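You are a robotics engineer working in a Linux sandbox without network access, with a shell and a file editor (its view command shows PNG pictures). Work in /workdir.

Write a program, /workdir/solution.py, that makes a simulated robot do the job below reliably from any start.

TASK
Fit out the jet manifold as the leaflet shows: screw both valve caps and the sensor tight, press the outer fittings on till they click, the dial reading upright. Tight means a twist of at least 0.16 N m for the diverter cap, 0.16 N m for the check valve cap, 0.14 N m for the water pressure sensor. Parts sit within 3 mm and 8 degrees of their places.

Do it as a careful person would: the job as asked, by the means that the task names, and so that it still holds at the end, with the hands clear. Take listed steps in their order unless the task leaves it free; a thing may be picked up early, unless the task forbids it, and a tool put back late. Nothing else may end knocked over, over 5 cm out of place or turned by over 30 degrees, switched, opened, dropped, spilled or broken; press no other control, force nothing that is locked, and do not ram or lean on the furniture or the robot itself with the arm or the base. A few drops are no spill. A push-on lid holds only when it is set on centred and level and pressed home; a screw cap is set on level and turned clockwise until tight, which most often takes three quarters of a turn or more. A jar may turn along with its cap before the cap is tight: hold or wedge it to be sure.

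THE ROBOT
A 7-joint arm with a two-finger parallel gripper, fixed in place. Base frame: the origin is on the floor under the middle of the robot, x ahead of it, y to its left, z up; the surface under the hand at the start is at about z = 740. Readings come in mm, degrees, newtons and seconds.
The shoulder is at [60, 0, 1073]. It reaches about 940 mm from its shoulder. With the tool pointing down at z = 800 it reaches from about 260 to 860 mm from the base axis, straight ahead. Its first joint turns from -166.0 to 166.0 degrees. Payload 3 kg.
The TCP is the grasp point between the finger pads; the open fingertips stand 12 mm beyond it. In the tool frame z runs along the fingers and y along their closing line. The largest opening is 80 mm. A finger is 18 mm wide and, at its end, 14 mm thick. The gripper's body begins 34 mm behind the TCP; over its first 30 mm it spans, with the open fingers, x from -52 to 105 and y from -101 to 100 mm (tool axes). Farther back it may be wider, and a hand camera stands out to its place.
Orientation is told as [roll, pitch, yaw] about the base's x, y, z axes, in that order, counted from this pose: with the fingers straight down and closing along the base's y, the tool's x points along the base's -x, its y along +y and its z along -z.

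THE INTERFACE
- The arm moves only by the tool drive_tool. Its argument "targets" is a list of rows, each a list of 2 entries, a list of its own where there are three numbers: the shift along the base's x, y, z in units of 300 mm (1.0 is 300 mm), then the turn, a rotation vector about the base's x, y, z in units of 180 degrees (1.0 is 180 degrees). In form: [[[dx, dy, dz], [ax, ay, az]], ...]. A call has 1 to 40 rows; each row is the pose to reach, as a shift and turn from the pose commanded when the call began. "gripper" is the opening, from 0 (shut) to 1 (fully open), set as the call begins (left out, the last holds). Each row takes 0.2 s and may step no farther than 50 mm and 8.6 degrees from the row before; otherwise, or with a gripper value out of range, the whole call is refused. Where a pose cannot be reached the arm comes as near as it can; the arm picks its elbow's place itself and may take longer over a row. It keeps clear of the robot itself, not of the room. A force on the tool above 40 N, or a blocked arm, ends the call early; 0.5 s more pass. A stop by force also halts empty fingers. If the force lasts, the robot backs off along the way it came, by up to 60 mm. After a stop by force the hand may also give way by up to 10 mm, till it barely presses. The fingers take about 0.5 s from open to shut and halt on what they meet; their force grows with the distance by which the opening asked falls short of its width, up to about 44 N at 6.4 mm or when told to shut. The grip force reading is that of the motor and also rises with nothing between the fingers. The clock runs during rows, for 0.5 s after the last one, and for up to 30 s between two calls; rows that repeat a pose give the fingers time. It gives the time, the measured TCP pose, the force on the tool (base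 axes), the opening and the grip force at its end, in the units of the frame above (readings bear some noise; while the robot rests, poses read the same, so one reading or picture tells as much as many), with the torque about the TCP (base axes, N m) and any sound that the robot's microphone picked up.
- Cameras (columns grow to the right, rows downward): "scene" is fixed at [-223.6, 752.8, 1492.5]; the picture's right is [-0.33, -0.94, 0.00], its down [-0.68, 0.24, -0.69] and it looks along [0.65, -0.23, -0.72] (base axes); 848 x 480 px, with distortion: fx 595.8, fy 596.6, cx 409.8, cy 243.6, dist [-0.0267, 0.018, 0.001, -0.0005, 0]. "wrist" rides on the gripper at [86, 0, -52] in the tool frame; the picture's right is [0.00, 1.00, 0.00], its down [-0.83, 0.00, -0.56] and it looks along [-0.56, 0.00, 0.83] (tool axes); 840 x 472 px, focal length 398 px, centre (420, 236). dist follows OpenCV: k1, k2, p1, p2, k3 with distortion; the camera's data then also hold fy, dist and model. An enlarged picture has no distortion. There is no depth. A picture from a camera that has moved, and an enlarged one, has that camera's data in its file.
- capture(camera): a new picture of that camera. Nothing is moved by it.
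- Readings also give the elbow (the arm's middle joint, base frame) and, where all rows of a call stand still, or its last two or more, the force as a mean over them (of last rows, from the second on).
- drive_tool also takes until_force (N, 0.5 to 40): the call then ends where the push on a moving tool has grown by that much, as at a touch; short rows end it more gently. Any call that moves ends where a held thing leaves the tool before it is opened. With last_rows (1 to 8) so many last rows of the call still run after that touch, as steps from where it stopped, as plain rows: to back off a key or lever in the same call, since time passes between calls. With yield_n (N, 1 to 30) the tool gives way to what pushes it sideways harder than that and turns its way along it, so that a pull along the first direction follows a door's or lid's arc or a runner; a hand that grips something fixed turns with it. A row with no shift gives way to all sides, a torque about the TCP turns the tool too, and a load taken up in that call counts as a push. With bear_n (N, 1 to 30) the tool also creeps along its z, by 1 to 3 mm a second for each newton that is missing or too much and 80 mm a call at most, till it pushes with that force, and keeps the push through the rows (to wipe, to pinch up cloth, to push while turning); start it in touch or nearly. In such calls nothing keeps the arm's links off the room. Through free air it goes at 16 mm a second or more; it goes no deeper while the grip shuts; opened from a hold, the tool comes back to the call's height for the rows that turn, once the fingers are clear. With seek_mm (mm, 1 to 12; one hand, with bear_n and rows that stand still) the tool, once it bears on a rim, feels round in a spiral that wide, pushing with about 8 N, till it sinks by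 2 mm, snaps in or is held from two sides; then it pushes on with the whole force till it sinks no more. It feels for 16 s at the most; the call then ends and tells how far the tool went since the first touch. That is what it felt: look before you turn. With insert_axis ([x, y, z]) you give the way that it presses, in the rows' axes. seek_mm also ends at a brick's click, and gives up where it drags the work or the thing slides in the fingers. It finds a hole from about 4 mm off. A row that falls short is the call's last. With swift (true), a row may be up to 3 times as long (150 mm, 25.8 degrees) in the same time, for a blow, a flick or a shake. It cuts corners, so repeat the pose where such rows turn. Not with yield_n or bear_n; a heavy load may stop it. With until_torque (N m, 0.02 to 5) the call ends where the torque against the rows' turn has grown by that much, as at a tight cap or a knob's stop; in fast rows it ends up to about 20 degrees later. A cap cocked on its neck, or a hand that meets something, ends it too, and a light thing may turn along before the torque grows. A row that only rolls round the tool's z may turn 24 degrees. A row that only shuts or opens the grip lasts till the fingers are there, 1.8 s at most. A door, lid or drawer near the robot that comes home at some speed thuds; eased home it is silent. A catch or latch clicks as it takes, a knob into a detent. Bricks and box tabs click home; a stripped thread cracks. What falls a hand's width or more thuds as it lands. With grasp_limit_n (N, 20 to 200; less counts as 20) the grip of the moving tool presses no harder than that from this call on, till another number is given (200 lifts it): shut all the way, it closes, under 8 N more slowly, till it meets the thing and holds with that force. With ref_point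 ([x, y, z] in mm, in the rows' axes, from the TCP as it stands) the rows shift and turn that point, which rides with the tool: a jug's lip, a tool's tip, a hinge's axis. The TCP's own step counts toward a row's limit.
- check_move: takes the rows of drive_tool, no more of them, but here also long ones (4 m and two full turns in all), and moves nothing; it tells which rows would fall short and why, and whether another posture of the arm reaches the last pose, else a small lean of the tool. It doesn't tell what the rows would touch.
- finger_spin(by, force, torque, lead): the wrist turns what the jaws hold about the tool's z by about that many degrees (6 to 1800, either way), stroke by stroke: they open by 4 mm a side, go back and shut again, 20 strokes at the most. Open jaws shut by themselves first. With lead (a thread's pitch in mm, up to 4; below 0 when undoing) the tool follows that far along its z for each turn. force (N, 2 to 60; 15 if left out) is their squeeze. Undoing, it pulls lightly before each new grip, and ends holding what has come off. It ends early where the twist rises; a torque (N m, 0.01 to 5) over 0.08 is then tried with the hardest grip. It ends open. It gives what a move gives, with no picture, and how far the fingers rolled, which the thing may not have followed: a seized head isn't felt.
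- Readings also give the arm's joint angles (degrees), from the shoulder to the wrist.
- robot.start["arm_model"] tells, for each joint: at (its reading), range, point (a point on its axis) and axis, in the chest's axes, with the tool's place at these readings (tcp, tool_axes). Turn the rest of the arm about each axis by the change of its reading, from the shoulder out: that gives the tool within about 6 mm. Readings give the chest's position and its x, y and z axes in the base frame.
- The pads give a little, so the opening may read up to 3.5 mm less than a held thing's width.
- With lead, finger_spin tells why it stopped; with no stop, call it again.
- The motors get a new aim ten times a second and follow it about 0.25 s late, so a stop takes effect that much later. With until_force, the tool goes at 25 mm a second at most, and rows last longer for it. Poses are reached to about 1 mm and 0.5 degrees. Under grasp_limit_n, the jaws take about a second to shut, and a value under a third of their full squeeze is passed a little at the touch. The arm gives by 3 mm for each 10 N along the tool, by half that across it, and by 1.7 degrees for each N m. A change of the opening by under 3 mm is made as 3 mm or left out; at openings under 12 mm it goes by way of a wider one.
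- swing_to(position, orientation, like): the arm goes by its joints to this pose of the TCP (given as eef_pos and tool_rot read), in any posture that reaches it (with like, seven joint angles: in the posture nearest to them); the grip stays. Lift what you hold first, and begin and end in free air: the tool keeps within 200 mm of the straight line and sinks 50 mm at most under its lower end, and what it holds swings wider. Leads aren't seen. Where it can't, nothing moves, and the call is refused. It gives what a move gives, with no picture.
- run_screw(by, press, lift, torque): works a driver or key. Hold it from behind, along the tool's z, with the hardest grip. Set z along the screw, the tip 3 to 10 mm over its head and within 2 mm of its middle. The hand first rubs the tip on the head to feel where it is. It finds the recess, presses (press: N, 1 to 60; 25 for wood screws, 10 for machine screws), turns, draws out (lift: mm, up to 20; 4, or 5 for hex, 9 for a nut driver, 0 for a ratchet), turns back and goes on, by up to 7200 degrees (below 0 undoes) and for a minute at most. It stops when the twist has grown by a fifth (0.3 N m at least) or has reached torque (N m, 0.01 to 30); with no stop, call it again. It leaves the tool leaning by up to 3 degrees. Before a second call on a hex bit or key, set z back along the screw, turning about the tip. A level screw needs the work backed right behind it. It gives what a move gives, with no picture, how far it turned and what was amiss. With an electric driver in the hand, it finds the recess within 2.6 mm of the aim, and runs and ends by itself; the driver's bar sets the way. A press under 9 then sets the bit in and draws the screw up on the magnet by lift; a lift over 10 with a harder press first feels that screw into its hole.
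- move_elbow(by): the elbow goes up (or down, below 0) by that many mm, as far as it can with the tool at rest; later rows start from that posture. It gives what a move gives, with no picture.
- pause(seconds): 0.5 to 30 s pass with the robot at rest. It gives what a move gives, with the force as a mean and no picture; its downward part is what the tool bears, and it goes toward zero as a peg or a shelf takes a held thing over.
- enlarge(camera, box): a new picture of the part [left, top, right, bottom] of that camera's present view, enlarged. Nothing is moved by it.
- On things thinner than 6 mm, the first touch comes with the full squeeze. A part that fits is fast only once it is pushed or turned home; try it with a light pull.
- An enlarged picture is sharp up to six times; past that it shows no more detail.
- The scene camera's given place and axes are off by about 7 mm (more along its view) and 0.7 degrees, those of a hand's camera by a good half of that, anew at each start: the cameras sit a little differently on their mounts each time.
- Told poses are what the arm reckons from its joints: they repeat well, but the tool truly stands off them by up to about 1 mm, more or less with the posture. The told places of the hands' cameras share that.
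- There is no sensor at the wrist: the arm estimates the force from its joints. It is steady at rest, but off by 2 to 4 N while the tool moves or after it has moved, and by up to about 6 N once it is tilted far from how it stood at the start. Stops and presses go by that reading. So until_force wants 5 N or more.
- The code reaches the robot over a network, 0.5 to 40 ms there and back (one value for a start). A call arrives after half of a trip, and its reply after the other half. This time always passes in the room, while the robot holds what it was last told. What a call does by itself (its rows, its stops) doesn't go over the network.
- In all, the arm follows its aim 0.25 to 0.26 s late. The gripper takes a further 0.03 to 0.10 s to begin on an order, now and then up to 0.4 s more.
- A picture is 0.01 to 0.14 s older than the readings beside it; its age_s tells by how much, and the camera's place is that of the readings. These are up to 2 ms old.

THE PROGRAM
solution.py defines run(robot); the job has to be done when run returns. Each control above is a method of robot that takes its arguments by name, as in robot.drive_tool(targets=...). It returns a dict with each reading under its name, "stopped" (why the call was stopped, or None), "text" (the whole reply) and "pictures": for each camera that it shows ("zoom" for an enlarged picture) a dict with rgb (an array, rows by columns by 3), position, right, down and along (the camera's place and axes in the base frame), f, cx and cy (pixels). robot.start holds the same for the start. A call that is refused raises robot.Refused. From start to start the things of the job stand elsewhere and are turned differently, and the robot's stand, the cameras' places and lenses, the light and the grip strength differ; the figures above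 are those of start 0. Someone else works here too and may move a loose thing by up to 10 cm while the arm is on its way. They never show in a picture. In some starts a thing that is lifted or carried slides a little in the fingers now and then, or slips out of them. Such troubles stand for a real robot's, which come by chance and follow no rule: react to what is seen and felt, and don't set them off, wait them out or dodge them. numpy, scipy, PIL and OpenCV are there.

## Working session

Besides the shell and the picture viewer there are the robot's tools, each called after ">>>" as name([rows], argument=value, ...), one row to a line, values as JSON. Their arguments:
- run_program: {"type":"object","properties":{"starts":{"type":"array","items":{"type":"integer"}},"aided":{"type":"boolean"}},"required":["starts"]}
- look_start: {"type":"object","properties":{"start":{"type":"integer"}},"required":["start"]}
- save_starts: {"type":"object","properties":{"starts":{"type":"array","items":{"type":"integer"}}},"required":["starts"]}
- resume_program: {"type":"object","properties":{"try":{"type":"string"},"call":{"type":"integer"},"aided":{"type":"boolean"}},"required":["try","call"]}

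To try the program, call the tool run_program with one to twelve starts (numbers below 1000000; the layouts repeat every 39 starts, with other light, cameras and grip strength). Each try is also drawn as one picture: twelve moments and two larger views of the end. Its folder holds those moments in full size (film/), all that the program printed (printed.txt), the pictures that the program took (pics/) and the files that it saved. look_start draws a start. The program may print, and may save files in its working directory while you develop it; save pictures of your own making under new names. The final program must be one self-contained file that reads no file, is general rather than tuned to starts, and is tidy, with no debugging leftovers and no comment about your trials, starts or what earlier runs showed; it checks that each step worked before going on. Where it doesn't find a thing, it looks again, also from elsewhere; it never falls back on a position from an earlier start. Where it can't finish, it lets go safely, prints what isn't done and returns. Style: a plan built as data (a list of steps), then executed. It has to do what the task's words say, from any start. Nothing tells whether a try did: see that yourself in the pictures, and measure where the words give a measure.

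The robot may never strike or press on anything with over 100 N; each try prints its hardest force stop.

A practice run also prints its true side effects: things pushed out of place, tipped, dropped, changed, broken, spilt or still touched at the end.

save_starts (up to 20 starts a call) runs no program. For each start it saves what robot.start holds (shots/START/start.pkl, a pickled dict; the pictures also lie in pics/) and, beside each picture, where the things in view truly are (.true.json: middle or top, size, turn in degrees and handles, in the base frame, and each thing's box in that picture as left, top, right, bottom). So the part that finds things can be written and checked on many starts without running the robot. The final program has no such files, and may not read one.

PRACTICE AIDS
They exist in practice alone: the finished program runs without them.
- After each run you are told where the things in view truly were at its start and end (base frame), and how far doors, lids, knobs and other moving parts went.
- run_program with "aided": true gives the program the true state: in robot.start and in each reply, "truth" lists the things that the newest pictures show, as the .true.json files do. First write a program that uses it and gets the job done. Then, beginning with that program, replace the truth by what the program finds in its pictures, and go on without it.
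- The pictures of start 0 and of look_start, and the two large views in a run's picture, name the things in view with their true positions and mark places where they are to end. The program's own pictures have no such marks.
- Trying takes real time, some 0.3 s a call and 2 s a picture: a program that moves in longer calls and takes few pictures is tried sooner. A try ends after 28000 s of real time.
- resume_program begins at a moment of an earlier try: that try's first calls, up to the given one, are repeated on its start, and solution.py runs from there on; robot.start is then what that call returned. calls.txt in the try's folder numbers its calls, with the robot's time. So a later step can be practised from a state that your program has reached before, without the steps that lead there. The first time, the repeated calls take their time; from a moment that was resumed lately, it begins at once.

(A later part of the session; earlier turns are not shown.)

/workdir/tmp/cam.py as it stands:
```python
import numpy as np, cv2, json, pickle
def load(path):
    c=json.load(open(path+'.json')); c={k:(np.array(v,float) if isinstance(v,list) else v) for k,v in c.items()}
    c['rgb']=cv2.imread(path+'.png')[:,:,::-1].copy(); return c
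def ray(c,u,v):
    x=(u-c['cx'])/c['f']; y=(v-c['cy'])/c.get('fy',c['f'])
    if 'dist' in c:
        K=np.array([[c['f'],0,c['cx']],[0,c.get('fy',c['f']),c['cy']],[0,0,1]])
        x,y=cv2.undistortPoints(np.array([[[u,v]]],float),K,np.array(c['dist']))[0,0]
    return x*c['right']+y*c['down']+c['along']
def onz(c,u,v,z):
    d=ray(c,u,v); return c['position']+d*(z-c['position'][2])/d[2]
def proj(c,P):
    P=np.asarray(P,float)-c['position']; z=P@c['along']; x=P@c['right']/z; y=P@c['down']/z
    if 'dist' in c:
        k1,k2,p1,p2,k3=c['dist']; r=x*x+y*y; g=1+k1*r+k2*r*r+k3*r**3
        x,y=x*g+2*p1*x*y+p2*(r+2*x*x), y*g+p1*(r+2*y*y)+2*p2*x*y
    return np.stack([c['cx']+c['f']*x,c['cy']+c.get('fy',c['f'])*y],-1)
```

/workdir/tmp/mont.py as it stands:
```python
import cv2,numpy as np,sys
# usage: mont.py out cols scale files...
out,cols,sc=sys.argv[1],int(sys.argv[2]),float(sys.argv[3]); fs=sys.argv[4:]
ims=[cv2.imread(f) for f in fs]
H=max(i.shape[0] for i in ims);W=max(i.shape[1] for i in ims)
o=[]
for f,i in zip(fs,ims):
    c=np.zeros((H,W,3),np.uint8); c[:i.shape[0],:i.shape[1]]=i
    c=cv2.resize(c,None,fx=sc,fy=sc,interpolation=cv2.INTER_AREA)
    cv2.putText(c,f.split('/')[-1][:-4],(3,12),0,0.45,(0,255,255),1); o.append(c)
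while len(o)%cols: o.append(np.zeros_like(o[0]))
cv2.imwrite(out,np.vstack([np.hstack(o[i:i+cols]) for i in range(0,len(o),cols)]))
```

>>> run_program(starts=[1,2,3,4], aided=true)

```text
start 1: the program ran to its end; ended at 36 s after 8 calls; force stops 0; side effects: none; picture: runs/012_start1/film.png
truly, at the start (base frame, mm): diverter gate middle [619.0, 343.0, 778.0], turned -37.0 degrees; stem gland middle [563.0, 160.0, 751.0], turned -141.0 degrees; check valve poppet middle [509.0, 241.0, 763.0], turned 62.0 degrees; coil spring middle [787.0, 407.0, 759.0], turned 58.0 degrees; diverter cap middle [423.0, 37.0, 748.0], turned 48.0 degrees; valve handwheel middle [759.0, 342.0, 752.0], turned -74.0 degrees; check valve cap middle [774.0, 264.0, 755.0], turned -28.0 degrees; hose barb middle [615.0, -70.0, 751.0], turned 82.0 degrees; hose barb middle [642.0, -14.0, 751.0], turned -103.0 degrees; hose barb middle [544.0, 374.0, 751.0], turned 42.0 degrees; blanking stopper middle [509.0, 82.0, 752.0], turned -77.0 degrees; pressure gauge middle [773.0, -43.0, 760.0], turned -54.0 degrees; water pressure sensor middle [685.0, -120.0, 755.0], turned 39.0 degrees; drain cap middle [562.0, 26.0, 750.0], turned -114.0 degrees; small capacitor middle [545.0, -197.0, 772.0], turned -90.0 degrees; capacitor boot middle [535.0, -260.0, 751.0], turned -90.0 degrees
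truly, at the end (base frame, mm): diverter gate middle [619.0, 343.0, 778.0], turned -37.0 degrees; stem gland middle [563.0, 160.0, 751.0], turned -141.0 degrees; check valve poppet middle [509.0, 241.0, 763.0], turned 62.0 degrees; coil spring middle [787.0, 407.0, 759.0], turned 58.0 degrees; diverter cap middle [423.0, 37.0, 748.0], turned 48.0 degrees; valve handwheel middle [759.0, 342.0, 752.0], turned -74.0 degrees; check valve cap middle [774.0, 264.0, 755.0], turned -28.0 degrees; hose barb middle [615.0, -70.0, 751.0], turned 82.0 degrees; hose barb middle [642.0, -14.0, 751.0], turned -103.0 degrees; hose barb middle [544.0, 374.0, 751.0], turned 42.0 degrees; blanking stopper middle [509.0, 82.0, 752.0], turned -77.0 degrees; pressure gauge middle [773.0, -43.0, 760.0], turned -54.0 degrees; water pressure sensor middle [685.0, -120.0, 755.0], turned 39.0 degrees; drain cap middle [562.0, 26.0, 750.0], turned -114.0 degrees; small capacitor middle [545.0, -197.0, 772.0], turned -90.0 degrees; capacitor boot middle [535.0, -260.0, 751.0], turned -90.0 degrees
ort': 'row 2 (row 2: the arm is stretched; short by 563.0 mm and 0.0 degrees; no clear posture reaches the last pose from here)', 'truth': [{'name': 'diverter gate', 'centre': [619.0, 343.0, 778.0], 'size': [41.0, 41.0, 77.0], 'yaw': -37.0, 'tilt': 0, 'foot_top_z': [740.0, 817.0]}, {'name': 'stem gland', 'centre': [563.0, 160.0, 751.0], 'size': [40.0, 40.0, 22.0], 'yaw': -141.0, 'tilt': 0, 'foot_top_z': [740.0, 762.0]}, {'name': 'check valve poppet', 'centre': [509.0, 241.0, 763.0], 'size': [29.0, 29.0, 46.0], 'yaw': 62.0, 'tilt': 0, 'foot_top_z': [740.0, 786.0]}, {'name': 'coil spring', 'centre': [787.0, 407.0, 759.0], 'size': [21.0, 21.0, 38.0], 'yaw': 58.0, 'tilt': 0, 'foot_top_z': [740.0, 778.0]},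 {'name': 'diverter cap', 'centre': [423.0, 37.0, 748.0], 'size': [60.0, 60.0, 16.0], 'yaw': 48.0, 'tilt': 0, 'foot_top_z': [740.0, 756.0]}, {'name': 'valve handwheel', 'centre': [759.0, 342.0, 752.0], 'size': [38.0, 38.0, 24.0], 'yaw': -74.0, 'tilt': 0, 'foot_top_z': [740.0, 764.0]}, {'name': 'check valve cap', 'centre': [774.0, 264.0, 755.0], 'size': [48.0, 48.0, 30.0], 'yaw': -28.0, 'tilt': 0, 'foot_top_z': [740.0, 770.0]}, {'name': 'hose barb', 'centre': [615.0, -70.0, 751.0], 'size': [27.0, 23.0, 52.0], 'yaw': 82.0, 'tilt': 96, 'foot_top_z': [737.0, 766.0]}, {'name': 'hose barb', 'centre': [642.0, -14.0, 751.0], 'size': [27.0, 23.0, 52.0], 'yaw': -103.0, 'tilt': 96, 'foot_top_z': [737.0, 766.0]}, {'name': 'hose barb', 'centre': [544.0, 374.0, 751.0], 'size': [27.0, 23.0, 52.0], 'yaw': 42.0, 'tilt': 96, 'foot_top_z': [737.0, 766.0]}, {'name': 'blanking stopper', 'centre': [509.0, 82.0, 752.0], 'size': [27.0, 23.0, 36.0], 'yaw': -77.0, 'tilt': 90, 'foot_top_z': [740.0, 763.0]}, {'name': 'pressure gauge', 'centre': [773.0, -43.0, 760.0], 'size': [42.0, 42.0, 40.0], 'yaw': -54.0, 'tilt': 0, 'foot_top_z': [740.0, 780.0]}, {'name': 'water pressure sensor', 'centre': [685.0, -120.0, 755.0], 'size': [30.0, 30.0, 50.0], 'yaw': 39.0, 'tilt': 90, 'foot_top_z': [740.0, 770.0]}, {'name': 'drain cap', 'centre': [562.0, 26.0, 750.0], 'size': [19.0, 19.0, 19.0], 'yaw': -114.0, 'tilt': 0, 'foot_top_z': [740.0, 759.0]}, {'name': 'small capacitor', 'centre': [545.0, -197.0, 772.0], 'size': [25.0, 25.0, 63.0], 'yaw': -90.0, 'tilt': 0, 'foot_top_z': [740.0, 803.0]}, {'name': 'capacitor boot', 'centre': [535.0, -260.0, 751.0], 'size': [31.0, 31.0, 22.0], 'yaw': -90.0, 'tilt': 0, 'foot_top_z': [740.0, 762.0]}], 'pictures': {}}
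2 1798348428.3041408 1798348462.358523 0.283266807

start 2: the program ran to its end; ended at 36 s after 8 calls; force stops 0; side effects: none; picture: runs/012_start2/film.png
truly, at the start (base frame, mm): diverter gate middle [375.0, 672.0, 778.0], turned -152.0 degrees; stem gland middle [230.0, 529.0, 751.0], turned -79.0 degrees; check valve poppet middle [281.0, 401.0, 763.0], turned 24.0 degrees; coil spring middle [441.0, 434.0, 759.0], turned -168.0 degrees; diverter cap middle [451.0, 196.0, 748.0], turned -45.0 degrees; valve handwheel middle [504.0, 363.0, 752.0], turned -91.0 degrees; check valve cap middle [169.0, 398.0, 755.0], turned -44.0 degrees; hose barb middle [382.0, 480.0, 751.0], turned -108.0 degrees; hose barb middle [466.0, 693.0, 751.0], turned 87.0 degrees; hose barb middle [553.0, 257.0, 751.0], turned -69.0 degrees; blanking stopper middle [437.0, 340.0, 752.0], turned 42.0 degrees; pressure gauge middle [580.0, 574.0, 760.0], turned 27.0 degrees; water pressure sensor middle [672.0, 340.0, 755.0], turned -52.0 degrees; drain cap middle [611.0, 369.0, 750.0], turned 160.0 degrees
truly, at the end (base frame, mm): diverter gate middle [375.0, 672.0, 778.0], turned -152.0 degrees; stem gland middle [230.0, 529.0, 751.0], turned -79.0 degrees; check valve poppet middle [281.0, 401.0, 763.0], turned 24.0 degrees; coil spring middle [441.0, 434.0, 759.0], turned -168.0 degrees; diverter cap middle [451.0, 196.0, 748.0], turned -45.0 degrees; valve handwheel middle [504.0, 363.0, 752.0], turned -91.0 degrees; check valve cap middle [169.0, 398.0, 755.0], turned -44.0 degrees; hose barb middle [382.0, 480.0, 751.0], turned -108.0 degrees; hose barb middle [466.0, 693.0, 751.0], turned 87.0 degrees; hose barb middle [553.0, 257.0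, 751.0], turned -69.0 degrees; blanking stopper middle [437.0, 340.0, 752.0], turned 42.0 degrees; pressure gauge middle [580.0, 574.0, 760.0], turned 27.0 degrees; water pressure sensor middle [672.0, 340.0, 755.0], turned -52.0 degrees; drain cap middle [611.0, 369.0, 750.0], turned 160.0 degrees
84597682952881
cap 29.38766121864319
cap 31.398283004760742
enl 32.406848430633545
chk 33.83357572555542 {'stopped': None, 'text': 'would fall short: row 2 (row 2: the arm is stretched; short by 523.0 mm and 0.0 degrees; no clear posture reaches the last pose from here)', 'would fall short': 'row 2 (row 2: the arm is stretched; short by 523.0 mm and 0.0 degrees; no clear posture reaches the last pose from here)', 'truth': [{'name': 'diverter gate', 'centre': [375.0, 672.0, 778.0], 'size': [41.0, 41.0, 77.0], 'yaw': -152.0, 'tilt': 0, 'foot_top_z': [740.0, 817.0]}, {'name': 'stem gland', 'centre': [230.0, 529.0, 751.0], 'size': [40.0, 40.0, 22.0], 'yaw': -79.0, 'tilt': 0, 'foot_top_z': [740.0, 762.0]}, {'name': 'check valve poppet', 'centre': [281.0, 401.0, 763.0], 'size': [29.0, 29.0, 46.0], 'yaw': 24.0, 'tilt': 0, 'foot_top_z': [740.0, 786.0]}, {'name': 'coil spring', 'centre': [441.0, 434.0, 759.0], 'size': [21.0, 21.0, 38.0], 'yaw': -168.0, 'tilt': 0, 'foot_top_z': [740.0, 778.0]}, {'name': 'diverter cap', 'centre': [451.0, 196.0, 748.0], 'size': [60.0, 60.0, 16.0], 'yaw': -45.0, 'tilt': 0, 'foot_top_z': [740.0, 756.0]}, {'name': 'valve handwheel', 'centre': [504.0, 363.0, 752.0], 'size': [38.0, 38.0, 24.0], 'yaw': -91.0, 'tilt': 0, 'foot_top_z': [740.0, 764.0]}, {'name': 'check valve cap', 'centre': [169.0, 398.0, 755.0], 'size': [48.0, 48.0, 30.0], 'yaw': -44.0, 'tilt': 0, 'foot_top_z': [740.0, 770.0]}, {'name': 'hose barb', 'centre': [382.0, 480.0, 751.0], 'size': [27.0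, 23.0, 52.0], 'yaw': -108.0, 'tilt': 96, 'foot_top_z': [737.0, 766.0]}, {'name': 'hose barb', 'centre': [466.0, 693.0, 751.0], 'size': [27.0, 23.0, 52.0], 'yaw': 87.0, 'tilt': 96, 'foot_top_z': [737.0, 766.0]}, {'name': 'hose barb', 'centre': [553.0, 257.0, 751.0], 'size': [27.0, 23.0, 52.0], 'yaw': -69.0, 'tilt': 96, 'foot_top_z': [737.0, 766.0]}, {'name': 'blanking stopper', 'centre': [437.0, 340.0, 752.0], 'size': [27.0, 23.0, 36.0], 'yaw': 42.0, 'tilt': 90, 'foot_top_z': [740.0, 763.0]}, {'name': 'pressure gauge', 'centre': [580.0, 574.0, 760.0], 'size': [42.0, 42.0, 40.0], 'yaw': 27.0, 'tilt': 0, 'foot_top_z': [740.0, 780.0]}, {'name': 'water pressure sensor', 'centre': [672.0, 340.0, 755.0], 'size': [30.0, 30.0, 50.0], 'yaw': -52.0, 'tilt': 90, 'foot_top_z': [740.0, 770.0]}, {'name': 'drain cap', 'centre': [611.0, 369.0, 750.0], 'size': [19.0, 19.0, 19.0], 'yaw': 160.0, 'tilt': 0, 'foot_top_z': [740.0, 759.0]}], 'pictures': {}}
2 1798348427.8653536 1798348461.6990921 0.27861276

start 3: the program ran to its end; ended at 36 s after 8 calls; force stops 0; side effects: none; picture: runs/012_start3/film.png
truly, at the start (base frame, mm): diverter gate middle [281.0, 751.0, 778.0], turned -35.0 degrees; stem gland middle [416.0, 746.0, 751.0], turned -39.0 degrees; check valve poppet middle [303.0, 836.0, 763.0], turned -48.0 degrees; coil spring middle [128.0, 696.0, 759.0], turned 66.0 degrees; diverter cap middle [525.0, 471.0, 748.0], turned -154.0 degrees; valve handwheel middle [314.0, 549.0, 752.0], turned -101.0 degrees; check valve cap middle [195.0, 680.0, 755.0], turned 119.0 degrees; hose barb middle [84.0, 546.0, 751.0], turned 144.0 degrees; hose barb middle [270.0, 430.0, 751.0], turned -108.0 degrees; hose barb middle [383.0, 402.0, 751.0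], turned -92.0 degrees; blanking stopper middle [617.0, 408.0, 752.0], turned -42.0 degrees; pressure gauge middle [233.0, 604.0, 760.0], turned -62.0 degrees; water pressure sensor middle [528.0, 342.0, 755.0], turned 121.0 degrees; drain cap middle [565.0, 538.0, 750.0], turned 96.0 degrees
truly, at the end (base frame, mm): diverter gate middle [281.0, 751.0, 778.0], turned -35.0 degrees; stem gland middle [416.0, 746.0, 751.0], turned -39.0 degrees; check valve poppet middle [303.0, 836.0, 763.0], turned -48.0 degrees; coil spring middle [128.0, 696.0, 759.0], turned 66.0 degrees; diverter cap middle [525.0, 471.0, 748.0], turned -154.0 degrees; valve handwheel middle [314.0, 549.0, 752.0], turned -101.0 degrees; check valve cap middle [195.0, 680.0, 755.0], turned 119.0 degrees; hose barb middle [84.0, 546.0, 751.0], turned 144.0 degrees; hose barb middle [270.0, 430.0, 751.0], turned -108.0 degrees; hose barb middle [383.0, 402.0, 751.0], turned -92.0 degrees; blanking stopper middle [617.0, 408.0, 752.0], turned -42.0 degrees; pressure gauge middle [233.0, 604.0, 760.0], turned -62.0 degrees; water pressure sensor middle [528.0, 342.0, 755.0], turned 121.0 degrees; drain cap middle [565.0, 538.0, 750.0], turned 96.0 degrees
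67883491516
cap 30.406513929367065
cap 31.810593128204346
enl 32.938783168792725
chk 34.12765312194824 {'stopped': None, 'text': 'would fall short: row 2 (row 2: the arm is stretched; short by 161.0 mm and 0.0 degrees; no clear posture reaches the last pose from here)', 'would fall short': 'row 2 (row 2: the arm is stretched; short by 161.0 mm and 0.0 degrees; no clear posture reaches the last pose from here)', 'truth': [{'name': 'diverter gate', 'centre': [281.0, 751.0, 778.0], 'size': [41.0, 41.0, 77.0], 'yaw': -35.0, 'tilt': 0, 'foot_top_z': [740.0, 817.0]}, {'name': 'stem gland', 'centre': [416.0, 746.0, 751.0], 'size': [40.0, 40.0, 22.0], 'yaw': -39.0, 'tilt': 0, 'foot_top_z': [740.0, 762.0]}, {'name': 'check valve poppet', 'centre': [303.0, 836.0, 763.0], 'size': [29.0, 29.0, 46.0], 'yaw': -48.0, 'tilt': 0, 'foot_top_z': [740.0, 786.0]}, {'name': 'coil spring', 'centre': [128.0, 696.0, 759.0], 'size': [21.0, 21.0, 38.0], 'yaw': 66.0, 'tilt': 0, 'foot_top_z': [740.0, 778.0]}, {'name': 'diverter cap', 'centre': [525.0, 471.0, 748.0], 'size': [60.0, 60.0, 16.0], 'yaw': -154.0, 'tilt': 0, 'foot_top_z': [740.0, 756.0]}, {'name': 'valve handwheel', 'centre': [314.0, 549.0, 752.0], 'size': [38.0, 38.0, 24.0], 'yaw': -101.0, 'tilt': 0, 'foot_top_z': [740.0, 764.0]}, {'name': 'check valve cap', 'centre': [195.0, 680.0, 755.0], 'size': [48.0, 48.0, 30.0], 'yaw': 119.0, 'tilt': 0, 'foot_top_z': [740.0, 770.0]}, {'name': 'hose barb', 'centre': [84.0, 546.0, 751.0], 'size': [27.0, 23.0, 52.0], 'yaw': 144.0, 'tilt': 96, 'foot_top_z': [737.0, 766.0]}, {'name': 'hose barb', 'centre': [270.0, 430.0, 751.0], 'size': [27.0, 23.0, 52.0], 'yaw': -108.0, 'tilt': 96, 'foot_top_z': [737.0, 766.0]}, {'name': 'hose barb', 'centre': [383.0, 402.0, 751.0], 'size': [27.0, 23.0, 52.0], 'yaw': -92.0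, 'tilt': 96, 'foot_top_z': [737.0, 766.0]}, {'name': 'blanking stopper', 'centre': [617.0, 408.0, 752.0], 'size': [27.0, 23.0, 36.0], 'yaw': -42.0, 'tilt': 90, 'foot_top_z': [740.0, 763.0]}, {'name': 'pressure gauge', 'centre': [233.0, 604.0, 760.0], 'size': [42.0, 42.0, 40.0], 'yaw': -62.0, 'tilt': 0, 'foot_top_z': [740.0, 780.0]}, {'name': 'water pressure sensor', 'centre': [528.0, 342.0, 755.0], 'size': [30.0, 30.0, 50.0], 'yaw': 121.0, 'tilt': 90, 'foot_top_z': [740.0, 770.0]}, {'name': 'drain cap', 'centre': [565.0, 538.0, 750.0], 'size': [19.0, 19.0, 19.0], 'yaw': 96.0, 'tilt': 0, 'foot_top_z': [740.0, 759.0]}], 'pictures': {}}
2 1798348428.2913377 1798348462.4191308 0.250696198

start 4: the program ran to its end; ended at 36 s after 8 calls; force stops 0; side effects: none; picture: runs/012_start4/film.png
truly, at the start (base frame, mm): diverter gate middle [434.0, 111.0, 778.0], turned 113.0 degrees; stem gland middle [543.0, 113.0, 751.0], turned -123.0 degrees; check valve poppet middle [746.0, 252.0, 763.0], turned 94.0 degrees; coil spring middle [781.0, 162.0, 759.0], turned -18.0 degrees; diverter cap middle [631.0, -161.0, 748.0], turned -125.0 degrees; valve handwheel middle [804.0, 231.0, 752.0], turned 4.0 degrees; check valve cap middle [422.0, 222.0, 755.0], turned 122.0 degrees; hose barb middle [601.0, 296.0, 751.0], turned 145.0 degrees; hose barb middle [500.0, -96.0, 751.0], turned -4.0 degrees; hose barb middle [547.0, 234.0, 751.0], turned 95.0 degrees; blanking stopper middle [739.0, -137.0, 752.0], turned -63.0 degrees; pressure gauge middle [531.0, 28.0, 760.0], turned -163.0 degrees; water pressure sensor middle [718.0, -197.0, 755.0], turned -99.0 degrees; drain cap middle [809.0, -216.0, 750.0], turned -98.0 degrees; small capacitor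 middle [545.0, -297.0, 772.0], turned -90.0 degrees; capacitor boot middle [535.0, -360.0, 751.0], turned -90.0 degrees
truly, at the end (base frame, mm): diverter gate middle [434.0, 111.0, 778.0], turned 113.0 degrees; stem gland middle [543.0, 113.0, 751.0], turned -123.0 degrees; check valve poppet middle [746.0, 252.0, 763.0], turned 94.0 degrees; coil spring middle [781.0, 162.0, 759.0], turned -18.0 degrees; diverter cap middle [631.0, -161.0, 748.0], turned -125.0 degrees; valve handwheel middle [804.0, 231.0, 752.0], turned 4.0 degrees; check valve cap middle [422.0, 222.0, 755.0], turned 122.0 degrees; hose barb middle [601.0, 296.0, 751.0], turned 145.0 degrees; hose barb middle [500.0, -96.0, 751.0], turned -4.0 degrees; hose barb middle [547.0, 234.0, 751.0], turned 95.0 degrees; blanking stopper middle [739.0, -137.0, 752.0], turned -63.0 degrees; pressure gauge middle [531.0, 28.0, 760.0], turned -163.0 degrees; water pressure sensor middle [718.0, -197.0, 755.0], turned -99.0 degrees; drain cap middle [809.0, -216.0, 750.0], turned -98.0 degrees; small capacitor middle [545.0, -297.0, 772.0], turned -90.0 degrees; capacitor boot middle [535.0, -360.0, 751.0], turned -90.0 degrees
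row 2 (row 2: the arm is stretched; short by 389.0 mm and 0.0 degrees; no clear posture reaches the last pose from here)', 'truth': [{'name': 'diverter gate', 'centre': [434.0, 111.0, 778.0], 'size': [41.0, 41.0, 77.0], 'yaw': 113.0, 'tilt': 0, 'foot_top_z': [740.0, 817.0]}, {'name': 'stem gland', 'centre': [543.0, 113.0, 751.0], 'size': [40.0, 40.0, 22.0], 'yaw': -123.0, 'tilt': 0, 'foot_top_z': [740.0, 762.0]}, {'name': 'check valve poppet', 'centre': [746.0, 252.0, 763.0], 'size': [29.0, 29.0, 46.0], 'yaw': 94.0, 'tilt': 0, 'foot_top_z': [740.0, 786.0]}, {'name': 'coil spring', 'centre': [781.0, 162.0, 759.0], 'size': [21.0, 21.0, 38.0], 'yaw': -18.0, 'tilt': 0, 'foot_top_z': [740.0, 778.0]}, {'name': 'diverter cap', 'centre': [631.0, -161.0, 748.0], 'size': [60.0, 60.0, 16.0], 'yaw': -125.0, 'tilt': 0, 'foot_top_z': [740.0, 756.0]}, {'name': 'valve handwheel', 'centre': [804.0, 231.0, 752.0], 'size': [38.0, 38.0, 24.0], 'yaw': 4.0, 'tilt': 0, 'foot_top_z': [740.0, 764.0]}, {'name': 'check valve cap', 'centre': [422.0, 222.0, 755.0], 'size': [48.0, 48.0, 30.0], 'yaw': 122.0, 'tilt': 0, 'foot_top_z': [740.0, 770.0]}, {'name': 'hose barb', 'centre': [601.0, 296.0, 751.0], 'size': [27.0, 23.0, 52.0], 'yaw': 145.0, 'tilt': 96, 'foot_top_z': [737.0, 766.0]}, {'name': 'hose barb', 'centre': [500.0, -96.0, 751.0], 'size': [27.0, 23.0, 52.0], 'yaw': -4.0, 'tilt': 96, 'foot_top_z': [737.0, 766.0]}, {'name': 'hose barb', 'centre': [547.0, 234.0, 751.0], 'size': [27.0, 23.0, 52.0], 'yaw': 95.0, 'tilt': 96, 'foot_top_z': [737.0, 766.0]}, {'name': 'blanking stopper', 'centre': [739.0, -137.0, 752.0], 'size': [27.0, 23.0, 36.0], 'yaw': -63.0, 'tilt': 90, 'foot_top_z': [740.0, 763.0]}, {'name': 'pressure gauge', 'centre': [531.0, 28.0, 760.0], 'size': [42.0, 42.0, 40.0], 'yaw': -163.0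, 'tilt': 0, 'foot_top_z': [740.0, 780.0]}, {'name': 'water pressure sensor', 'centre': [718.0, -197.0, 755.0], 'size': [30.0, 30.0, 50.0], 'yaw': -99.0, 'tilt': 90, 'foot_top_z': [740.0, 770.0]}, {'name': 'drain cap', 'centre': [809.0, -216.0, 750.0], 'size': [19.0, 19.0, 19.0], 'yaw': -98.0, 'tilt': 0, 'foot_top_z': [740.0, 759.0]}, {'name': 'small capacitor', 'centre': [545.0, -297.0, 772.0], 'size': [25.0, 25.0, 63.0], 'yaw': -90.0, 'tilt': 0, 'foot_top_z': [740.0, 803.0]}, {'name': 'capacitor boot', 'centre': [535.0, -360.0, 751.0], 'size': [31.0, 31.0, 22.0], 'yaw': -90.0, 'tilt': 0, 'foot_top_z': [740.0, 762.0]}], 'pictures': {}}
2 1798348426.4842074 1798348460.2116685 0.306921363
```

```bash
cd /workdir; head -20 tmp/top.txt; for d in $(ls -d runs/* | tail -4); do cut -c1-500 $d/printed.txt; done
```

```text
%CPU COMMAND 9.9 process_a+ 0.0 kthreadd 0.0 pool_work+ 0.0 kworker/R+ 0.0 kworker/R+ 
%CPU COMMAND 0.0 process_a+ 0.0 kthreadd 0.0 pool_work+ 0.0 kworker/R+ 0.0 kworker/R+ 
%CPU COMMAND 5.0 rcu_preem+ 5.0 python3.13 0.0 process_a+ 0.0 kthreadd 0.0 pool_work+ 
%CPU COMMAND 0.0 process_a+ 0.0 kthreadd 0.0 pool_work+ 0.0 kworker/R+ 0.0 kworker/R+ 
%CPU COMMAND 0.0 process_a+ 0.0 kthreadd 0.0 pool_work+ 0.0 kworker/R+ 0.0 kworker/R+ 
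%CPU COMMAND 0.0 process_a+ 0.0 kthreadd 0.0 pool_work+ 0.0 kworker/R+ 0.0 kworker/R+ 
%CPU COMMAND 29.7 python3.13 29.7 python3.13 9.9 process_a+ 4.9 kworker/1+ 0.0 kthreadd 
%CPU COMMAND 4.9 python3.13 4.9 python3.13 0.0 process_a+ 0.0 kthreadd 0.0 pool_work+ 
%CPU COMMAND 4.9 python3.13 0.0 process_a+ 0.0 kthreadd 0.0 pool_work+ 0.0 kworker/R+ 
%CPU COMMAND 0.0 process_a+ 0.0 kthreadd 0.0 pool_work+ 0.0 kworker/R+ 0.0 kworker/R+ 
%CPU COMMAND 4.9 python3.13 4.9 python3.13 0.0 process_a+ 0.0 kthreadd 0.0 pool_work+ 
%CPU COMMAND 0.0 process_a+ 0.0 kthreadd 0.0 pool_work+ 0.0 kworker/R+ 0.0 kworker/R+ 
%CPU COMMAND 0.0 process_a+ 0.0 kthreadd 0.0 pool_work+ 0.0 kworker/R+ 0.0 kworker/R+ 
%CPU COMMAND 0.0 process_a+ 0.0 kthreadd 0.0 pool_work+ 0.0 kworker/R+ 0.0 kworker/R+ 
%CPU COMMAND 0.0 process_a+ 0.0 kthreadd 0.0 pool_work+ 0.0 kworker/R+ 0.0 kworker/R+ 
%CPU COMMAND 4.9 ksoftirqd+ 0.0 process_a+ 0.0 kthreadd 0.0 pool_work+ 0.0 kworker/R+ 
%CPU COMMAND 9.8 python3.13 4.9 process_a+ 4.9 kworker/1+ 0.0 kthreadd 0.0 pool_work+ 
%CPU COMMAND 4.9 process_a+ 4.9 kcompactd0 4.9 python3.13 0.0 kthreadd 0.0 pool_work+ 
%CPU COMMAND 0.0 process_a+ 0.0 kthreadd 0.0 pool_work+ 0.0 kworker/R+ 0.0 kworker/R+ 
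%CPU COMMAND 0.0 process_a+ 0.0 kthreadd 0.0 pool_work+ 0.0 kworker/R+ 0.0 kworker/R+ 
drive 5.951161623001099
drive 13.002252578735352
drive 19.796159744262695
pause 27.567525386810303
cap 30.192183256149292
cap 31.545485019683838
enl 32.81256175041199
chk 34.054205656051636 {'stopped': None, 'text': 'would fall short: row 2 (row 2: the arm is stretched; short by 563.0 mm and 0.0 degrees; no clear posture reaches the last pose from here)', 'would fall short': 'row 2 (row 2: the arm is stretched; short by 563.0 mm and 0.0 degrees; no clear posture reaches the last pose from here)', 'truth': [{'name': 'diverter gate', 'centre': [619.0, 343.0, 778.0], 'size': [41.0, 41.0, 77.0], 'yaw': -37.0, 'tilt': 0, 'foot_top_z': [740.0, 817.0]}, {'name': 'st
2 1798348428.3041408 1798348462.358523 0.283266807
drive 4.79213285446167
drive 12.071210861206055
drive 19.2341091632843
pause 26.84597682952881
cap 29.38766121864319
cap 31.398283004760742
enl 32.406848430633545
chk 33.83357572555542 {'stopped': None, 'text': 'would fall short: row 2 (row 2: the arm is stretched; short by 523.0 mm and 0.0 degrees; no clear posture reaches the last pose from here)', 'would fall short': 'row 2 (row 2: the arm is stretched; short by 523.0 mm and 0.0 degrees; no clear posture reaches the last pose from here)', 'truth': [{'name': 'diverter gate', 'centre': [375.0, 672.0, 778.0], 'size': [41.0, 41.0, 77.0], 'yaw': -152.0, 'tilt': 0, 'foot_top_z': [740.0, 817.0]}, {'name': 'st
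2 1798348427.8653536 1798348461.6990921 0.27861276
drive 5.790624141693115
drive 13.061099290847778
drive 20.00715208053589
pause 28.06567883491516
cap 30.406513929367065
cap 31.810593128204346
enl 32.938783168792725
chk 34.12765312194824 {'stopped': None, 'text': 'would fall short: row 2 (row 2: the arm is stretched; short by 161.0 mm and 0.0 degrees; no clear posture reaches the last pose from here)', 'would fall short': 'row 2 (row 2: the arm is stretched; short by 161.0 mm and 0.0 degrees; no clear posture reaches the last pose from here)', 'truth': [{'name': 'diverter gate', 'centre': [281.0, 751.0, 778.0], 'size': [41.0, 41.0, 77.0], 'yaw': -35.0, 'tilt': 0, 'foot_top_z': [740.0, 817.0]}, {'name': 'ste
2 1798348428.2913377 1798348462.4191308 0.250696198
drive 5.53826117515564
drive 12.604208707809448
drive 19.30253267288208
pause 27.062012910842896
cap 29.178938388824463
cap 31.13388204574585
enl 32.50510358810425
chk 33.7273223400116 {'stopped': None, 'text': 'would fall short: row 2 (row 2: the arm is stretched; short by 389.0 mm and 0.0 degrees; no clear posture reaches the last pose from here)', 'would fall short': 'row 2 (row 2: the arm is stretched; short by 389.0 mm and 0.0 degrees; no clear posture reaches the last pose from here)', 'truth': [{'name': 'diverter gate', 'centre': [434.0, 111.0, 778.0], 'size': [41.0, 41.0, 77.0], 'yaw': 113.0, 'tilt': 0, 'foot_top_z': [740.0, 817.0]}, {'name': 'stem
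2 1798348426.4842074 1798348460.2116685 0.306921363
```

```bash
cd /workdir
python3 tmp/mont.py tmp/a.png 4 0.55 shots/{5,25,34,33,3,9}/pics/000_{scene,wrist}.png; python3 -c "
import pickle,numpy as np
m=pickle.load(open('tmp/mpose.pkl','rb'))
for i in range(39):
    s=pickle.load(open(f'shots/{i}/start.pkl','rb')); p=m[i]; c,sn=np.cos(np.radians(p[2])),np.sin(np.radians(p[2])); R=np.array([[c,-sn],[sn,c]])
    print(i,p.round(),'tcp',((np.array(s['eef_pos'][:2])-p[:2])@R).round(),round(s['eef_pos'][2]-740),round(s['tool_rot'][2]),'cam',((np.array(s['pictures']['scene']['position'][:2])-p[:2])@R).round(),round(s['pictures']['scene']['position'][2]-740))
"
```

```text
0 [320. 656. -45.] tcp [ 397. -177.] 301 0 cam [-453. -316.] 752
1 [662. 251. -90.] tcp [ 347. -152.] 322 0 cam [-303. -340.] 885
2 [453. 560. -46.] tcp [ -22. -165.] 355 0 cam [ 652. -309.] 859
3 [330. 671. -45.] tcp [ -77. -412.] 333 0 cam [ 556. -418.] 828
4 [674. 132. -91.] tcp [ 360. -368.] 355 0 cam [ 727. -305.] 786
5 [708. -29. -90.] tcp [-130. -310.] 325 0 cam [ 653. -529.] 605
6 [662. 275. -90.] tcp [  12. -238.] 309 0 cam [ 651. -355.] 868
7 [708.  34. -90.] tcp [   5. -245.] 359 0 cam [ 638. -606.] 1115
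8 [661.  87. -90.] tcp [ 217. -277.] 337 0 cam [-522. -310.] 786
9 [ 573. -387. -135.] tcp [ -21. -166.] 369 0 cam [ 737. -385.] 681
10 [711. 234. -90.] tcp [ 436. -266.] 328 0 cam [-556. -523.] 1133
11 [672.  36. -90.] tcp [ -67. -250.] 370 0 cam [ 572. -473.] 822
12 [334. 679. -45.] tcp [ 381. -195.] 270 0 cam [-412. -613.] 658
13 [410. 577. -44.] tcp [ -69. -293.] 323 0 cam [ 656. -267.] 783
14 [731. 147. -89.] tcp [  -9. -346.] 332 0 cam [ 595. -577.] 767
15 [351. 619. -44.] tcp [-206. -396.] 326 0 cam [ 897. -608.] 997
16 [712.  93. -90.] tcp [ 179. -317.] 275 0 cam [ 880. -286.] 669
17 [664. 130. -89.] tcp [ 344. -288.] 303 0 cam [-348. -415.] 875
18 [674. 136. -90.] tcp [  69. -264.] 324 0 cam [ 723. -513.] 689
19 [664.  97. -90.] tcp [ 378. -321.] 276 0 cam [-436. -324.] 880
20 [656. 129. -90.] tcp [ 138. -113.] 349 0 cam [-419. -285.] 884
21 [661. 117. -90.] tcp [ 327. -190.] 371 0 cam [-484. -526.] 757
22 [670. 139. -90.] tcp [-193. -244.] 357 0 cam [ 474. -515.] 858
23 [414. 612. -46.] tcp [-179. -315.] 308 0 cam [ 769. -285.] 777
24 [662. 178. -91.] tcp [ -60. -251.] 369 0 cam [ 795. -482.] 712
25 [ 671.  109. -103.] tcp [-234. -354.] 297 0 cam [ 757. -434.] 630
26 [424. 587. -45.] tcp [ -98. -352.] 279 0 cam [ 588. -288.] 915
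27 [410. 604. -44.] tcp [ 257. -257.] 340 0 cam [-601. -377.] 1122
28 [477. 519. -44.] tcp [ -44. -300.] 300 0 cam [ 698. -278.] 830
29 [672.  32. -90.] tcp [-181. -181.] 276 0 cam [ 589. -658.] 764
30 [386. 632. -45.] tcp [ 383. -408.] 377 0 cam [-468. -208.] 850
31 [349. 677. -46.] tcp [ 221. -262.] 372 0 cam [ 739. -546.] 628
32 [334. 676. -45.] tcp [  45. -308.] 376 0 cam [-487. -303.] 809
33 [676.  50. -91.] tcp [-265. -255.] 326 0 cam [ 762. -406.] 699
34 [ 692. -343.  -89.] tcp [-181. -278.] 360 0 cam [-703. -626.] 861
35 [649.  78. -90.] tcp [-220. -265.] 270 0 cam [ 549. -395.] 877
36 [658.  71. -90.] tcp [ -24. -182.] 292 0 cam [ 630. -240.] 858
37 [344. 690. -46.] tcp [ -17. -273.] 350 0 cam [ 634. -467.] 817
38 [702.  99. -90.] tcp [  76. -167.] 318 0 cam [-321. -604.] 755
```

View /workdir/tmp/a.png

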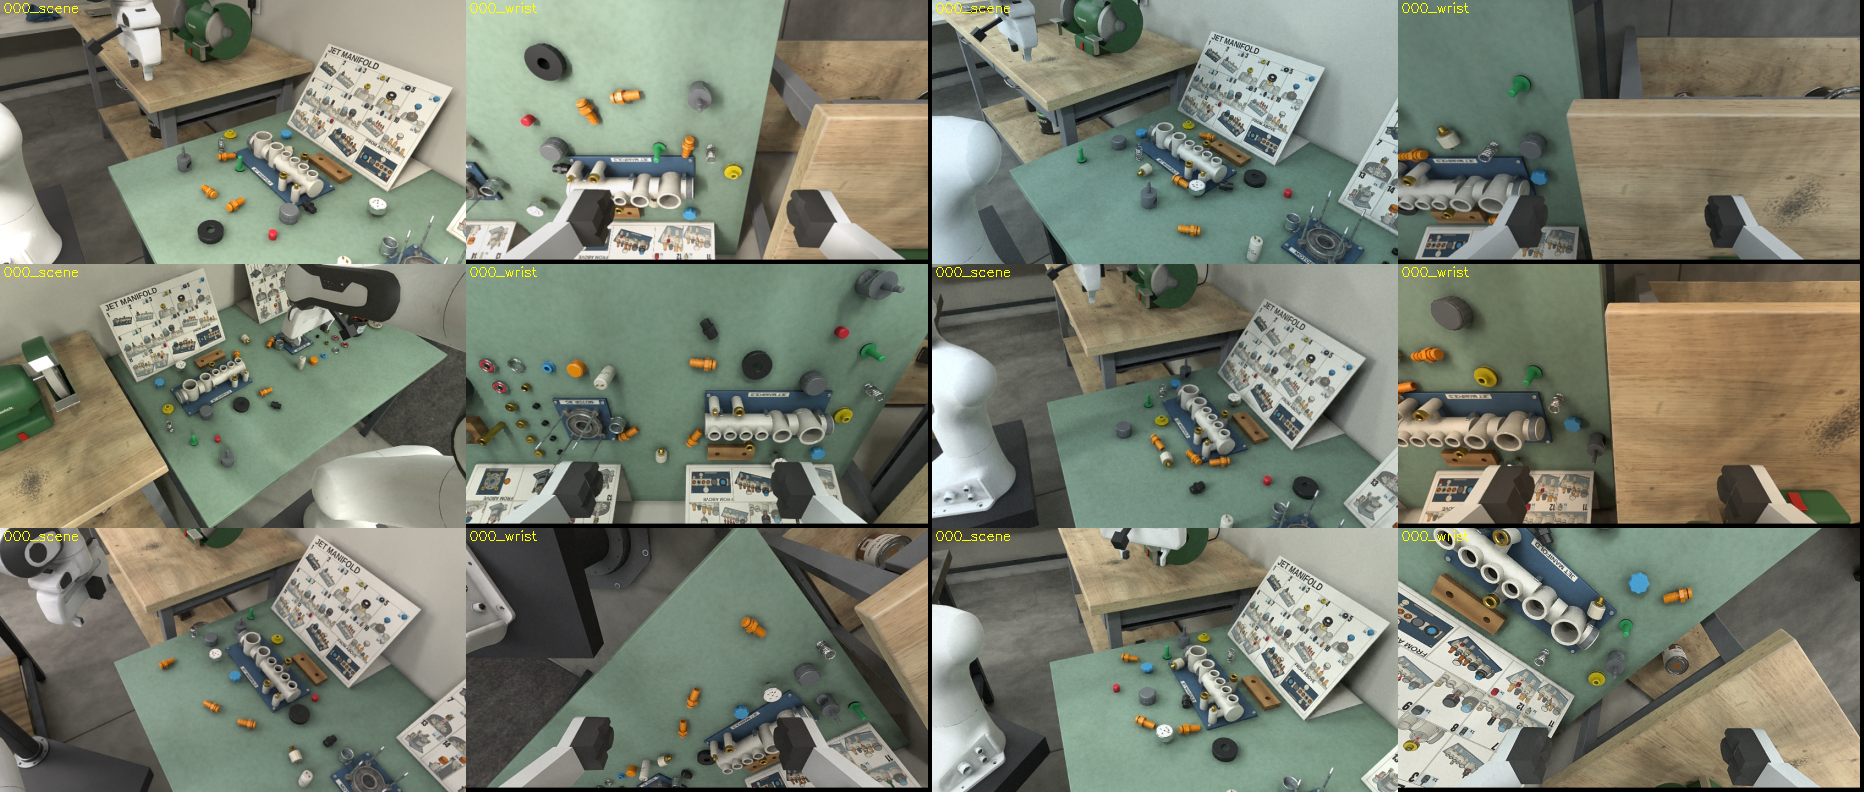

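```bash
cd /workdir; cat > tmp/col0.py <<'EOF'
import sys; sys.path.insert(0,'tmp')
from cam import *
import glob
def table_colour(rgb):
    im=cv2.blur(rgb,(3,3)).reshape(-1,3)[::7].astype(np.float32)+1
    u,v=np.log(im[:,0]/im[:,1]),np.log(im[:,2]/im[:,1])
    g=(u+v<-.14)&(u<-.04)&(v<.02)&(u>-.45)&(v>-.35)&(im[:,1]>50)
    c=np.median(u[g]),np.median(v[g]); g&=(abs(u-c[0])<.05)&(abs(v-c[1])<.05)
    return np.median(im[g],0),g.mean()
zs=set()
for i in range(40):
    r=[]
    for cam in ('scene','wrist'):
        c=load(f'shots/{i}/pics/000_{cam}'); t,f=table_colour(c['rgb']); r+=[t,np.log(t[[0,2]]/t[1]).round(2),round(f,2)]
    T=json.load(open(f'shots/{i}/pics/000_scene.true.json'))['things']; zs|={t['foot_top_z'][0] for t in T if t.get('tilt')==0}
    if i<22: print(i,*r)
print(zs)
EOF
python3 tmp/col0.py; cat shots/5/pics/000_scene.json; echo; cat shots/5/pics/000_wrist.json; python3 -c "
import pickle
s=pickle.load(open('shots/5/start.pkl','rb')); print(s.keys(), {k:(v if k!='rgb' else v.shape) for k,v in s['pictures']['scene'].items()})"
```

```text
0 [107. 133. 124.] [-0.22 -0.07] 0.29 [125. 152. 143.] [-0.2  -0.06] 0.63
1 [149. 172. 146.] [-0.14 -0.16] 0.28 [156. 171. 140.] [-0.09 -0.2 ] 0.54
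2 [165. 188. 160.] [-0.13 -0.16] 0.25 [143. 162. 137.] [-0.12 -0.17] 0.52
3 [111. 130. 114.] [-0.16 -0.13] 0.26 [109. 129. 112.] [-0.17 -0.14] 0.34
4 [116. 137. 115.] [-0.17 -0.18] 0.24 [134. 158. 138.] [-0.16 -0.14] 0.69
5 [148. 171. 145.] [-0.14 -0.16] 0.23 [168. 190. 166.] [-0.12 -0.14] 0.45
6 [119. 143. 124.] [-0.18 -0.14] 0.25 [125. 153. 137.] [-0.2  -0.11] 0.48
7 [100. 113.  95.] [-0.12 -0.17] 0.24 [114. 130. 108.] [-0.13 -0.19] 0.43
8 [133. 160. 147.] [-0.18 -0.08] 0.27 [124. 148. 124.] [-0.18 -0.18] 0.63
9 [130. 158. 139.] [-0.2  -0.13] 0.26 [117.  142.  124.5] [-0.19 -0.13] 0.23
10 [117. 136. 120.] [-0.15 -0.13] 0.2 [108. 125. 111.] [-0.15 -0.12] 0.63
11 [106. 133. 120.] [-0.23 -0.1 ] 0.29 [119. 150. 136.] [-0.23 -0.1 ] 0.39
12 [136. 153. 126.] [-0.12 -0.19] 0.26 [135. 158. 141.] [-0.16 -0.11] 0.67
13 [102. 122. 107.] [-0.18 -0.13] 0.25 [102. 124. 107.] [-0.2  -0.15] 0.48
14 [121. 150. 135.] [-0.21 -0.11] 0.26 [146. 178. 164.] [-0.2  -0.08] 0.49
15 [112. 132. 109.] [-0.16 -0.19] 0.19 [149. 176. 154.] [-0.17 -0.13] 0.23
16 [121. 146. 126.] [-0.19 -0.15] 0.24 [124. 150. 133.] [-0.19 -0.12] 0.69
17 [112. 141. 133.] [-0.23 -0.06] 0.29 [145. 173. 153.] [-0.18 -0.12] 0.69
18 [131. 162. 144.] [-0.21 -0.12] 0.25 [136. 161. 142.] [-0.17 -0.13] 0.49
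19 [125. 140. 119.] [-0.11 -0.16] 0.3 [121. 138. 122.] [-0.13 -0.12] 0.74
20 [146. 162. 137.] [-0.1  -0.17] 0.3 [110. 135. 118.] [-0.2  -0.13] 0.4
21 [139. 168. 151.] [-0.19 -0.11] 0.27 [147. 166. 142.] [-0.12 -0.16] 0.56
{740.0, 743.0}
{"position": [179.9, -682.0, 1345.4], "right": [0.8632, -0.5049, 0.0], "down": [-0.2649, -0.4528, -0.8513], "along": [0.4299, 0.7348, -0.5246], "f": 638.2, "cx": 409.8, "cy": 243.6, "fy": 639.1, "dist": [-0.0267, 0.018, 0.001, -0.0005, 0], "model": "radial", "age_s": 0.089}
{"position": [311.8, 100.8, 1117.3], "right": [0.0003, 1.0, -0.001], "down": [0.8269, 0.0002, 0.5622], "along": [0.5623, -0.001, -0.8269], "f": 397.7, "cx": 420.0, "cy": 236.0, "age_s": 0.017}dict_keys(['stopped', 'text', 'time', 'eef_pos', 'tool_rot', 'wrist_force', 'ft_torque', 'grip_width', 'grip_force', 'joint angles', 'elbow', 'chest position', 'chest axes', 'pictures', 'arm_model']) {'position': array([ 179.9, -682. , 1345.4]), 'right': array([ 0.8632, -0.5049,  0.    ]), 'down': array([-0.2649, -0.4528, -0.8513]), 'along': array([ 0.4299,  0.7348, -0.5246]), 'f': 638.2, 'cx': 409.8, 'cy': 243.6, 'fy': 639.1, 'dist': array([-0.0267,  0.018 ,  0.001 , -0.0005,  0.    ]), 'model': 'radial', 'age_s': 0.089, 'rgb': (480, 848, 3)}
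```

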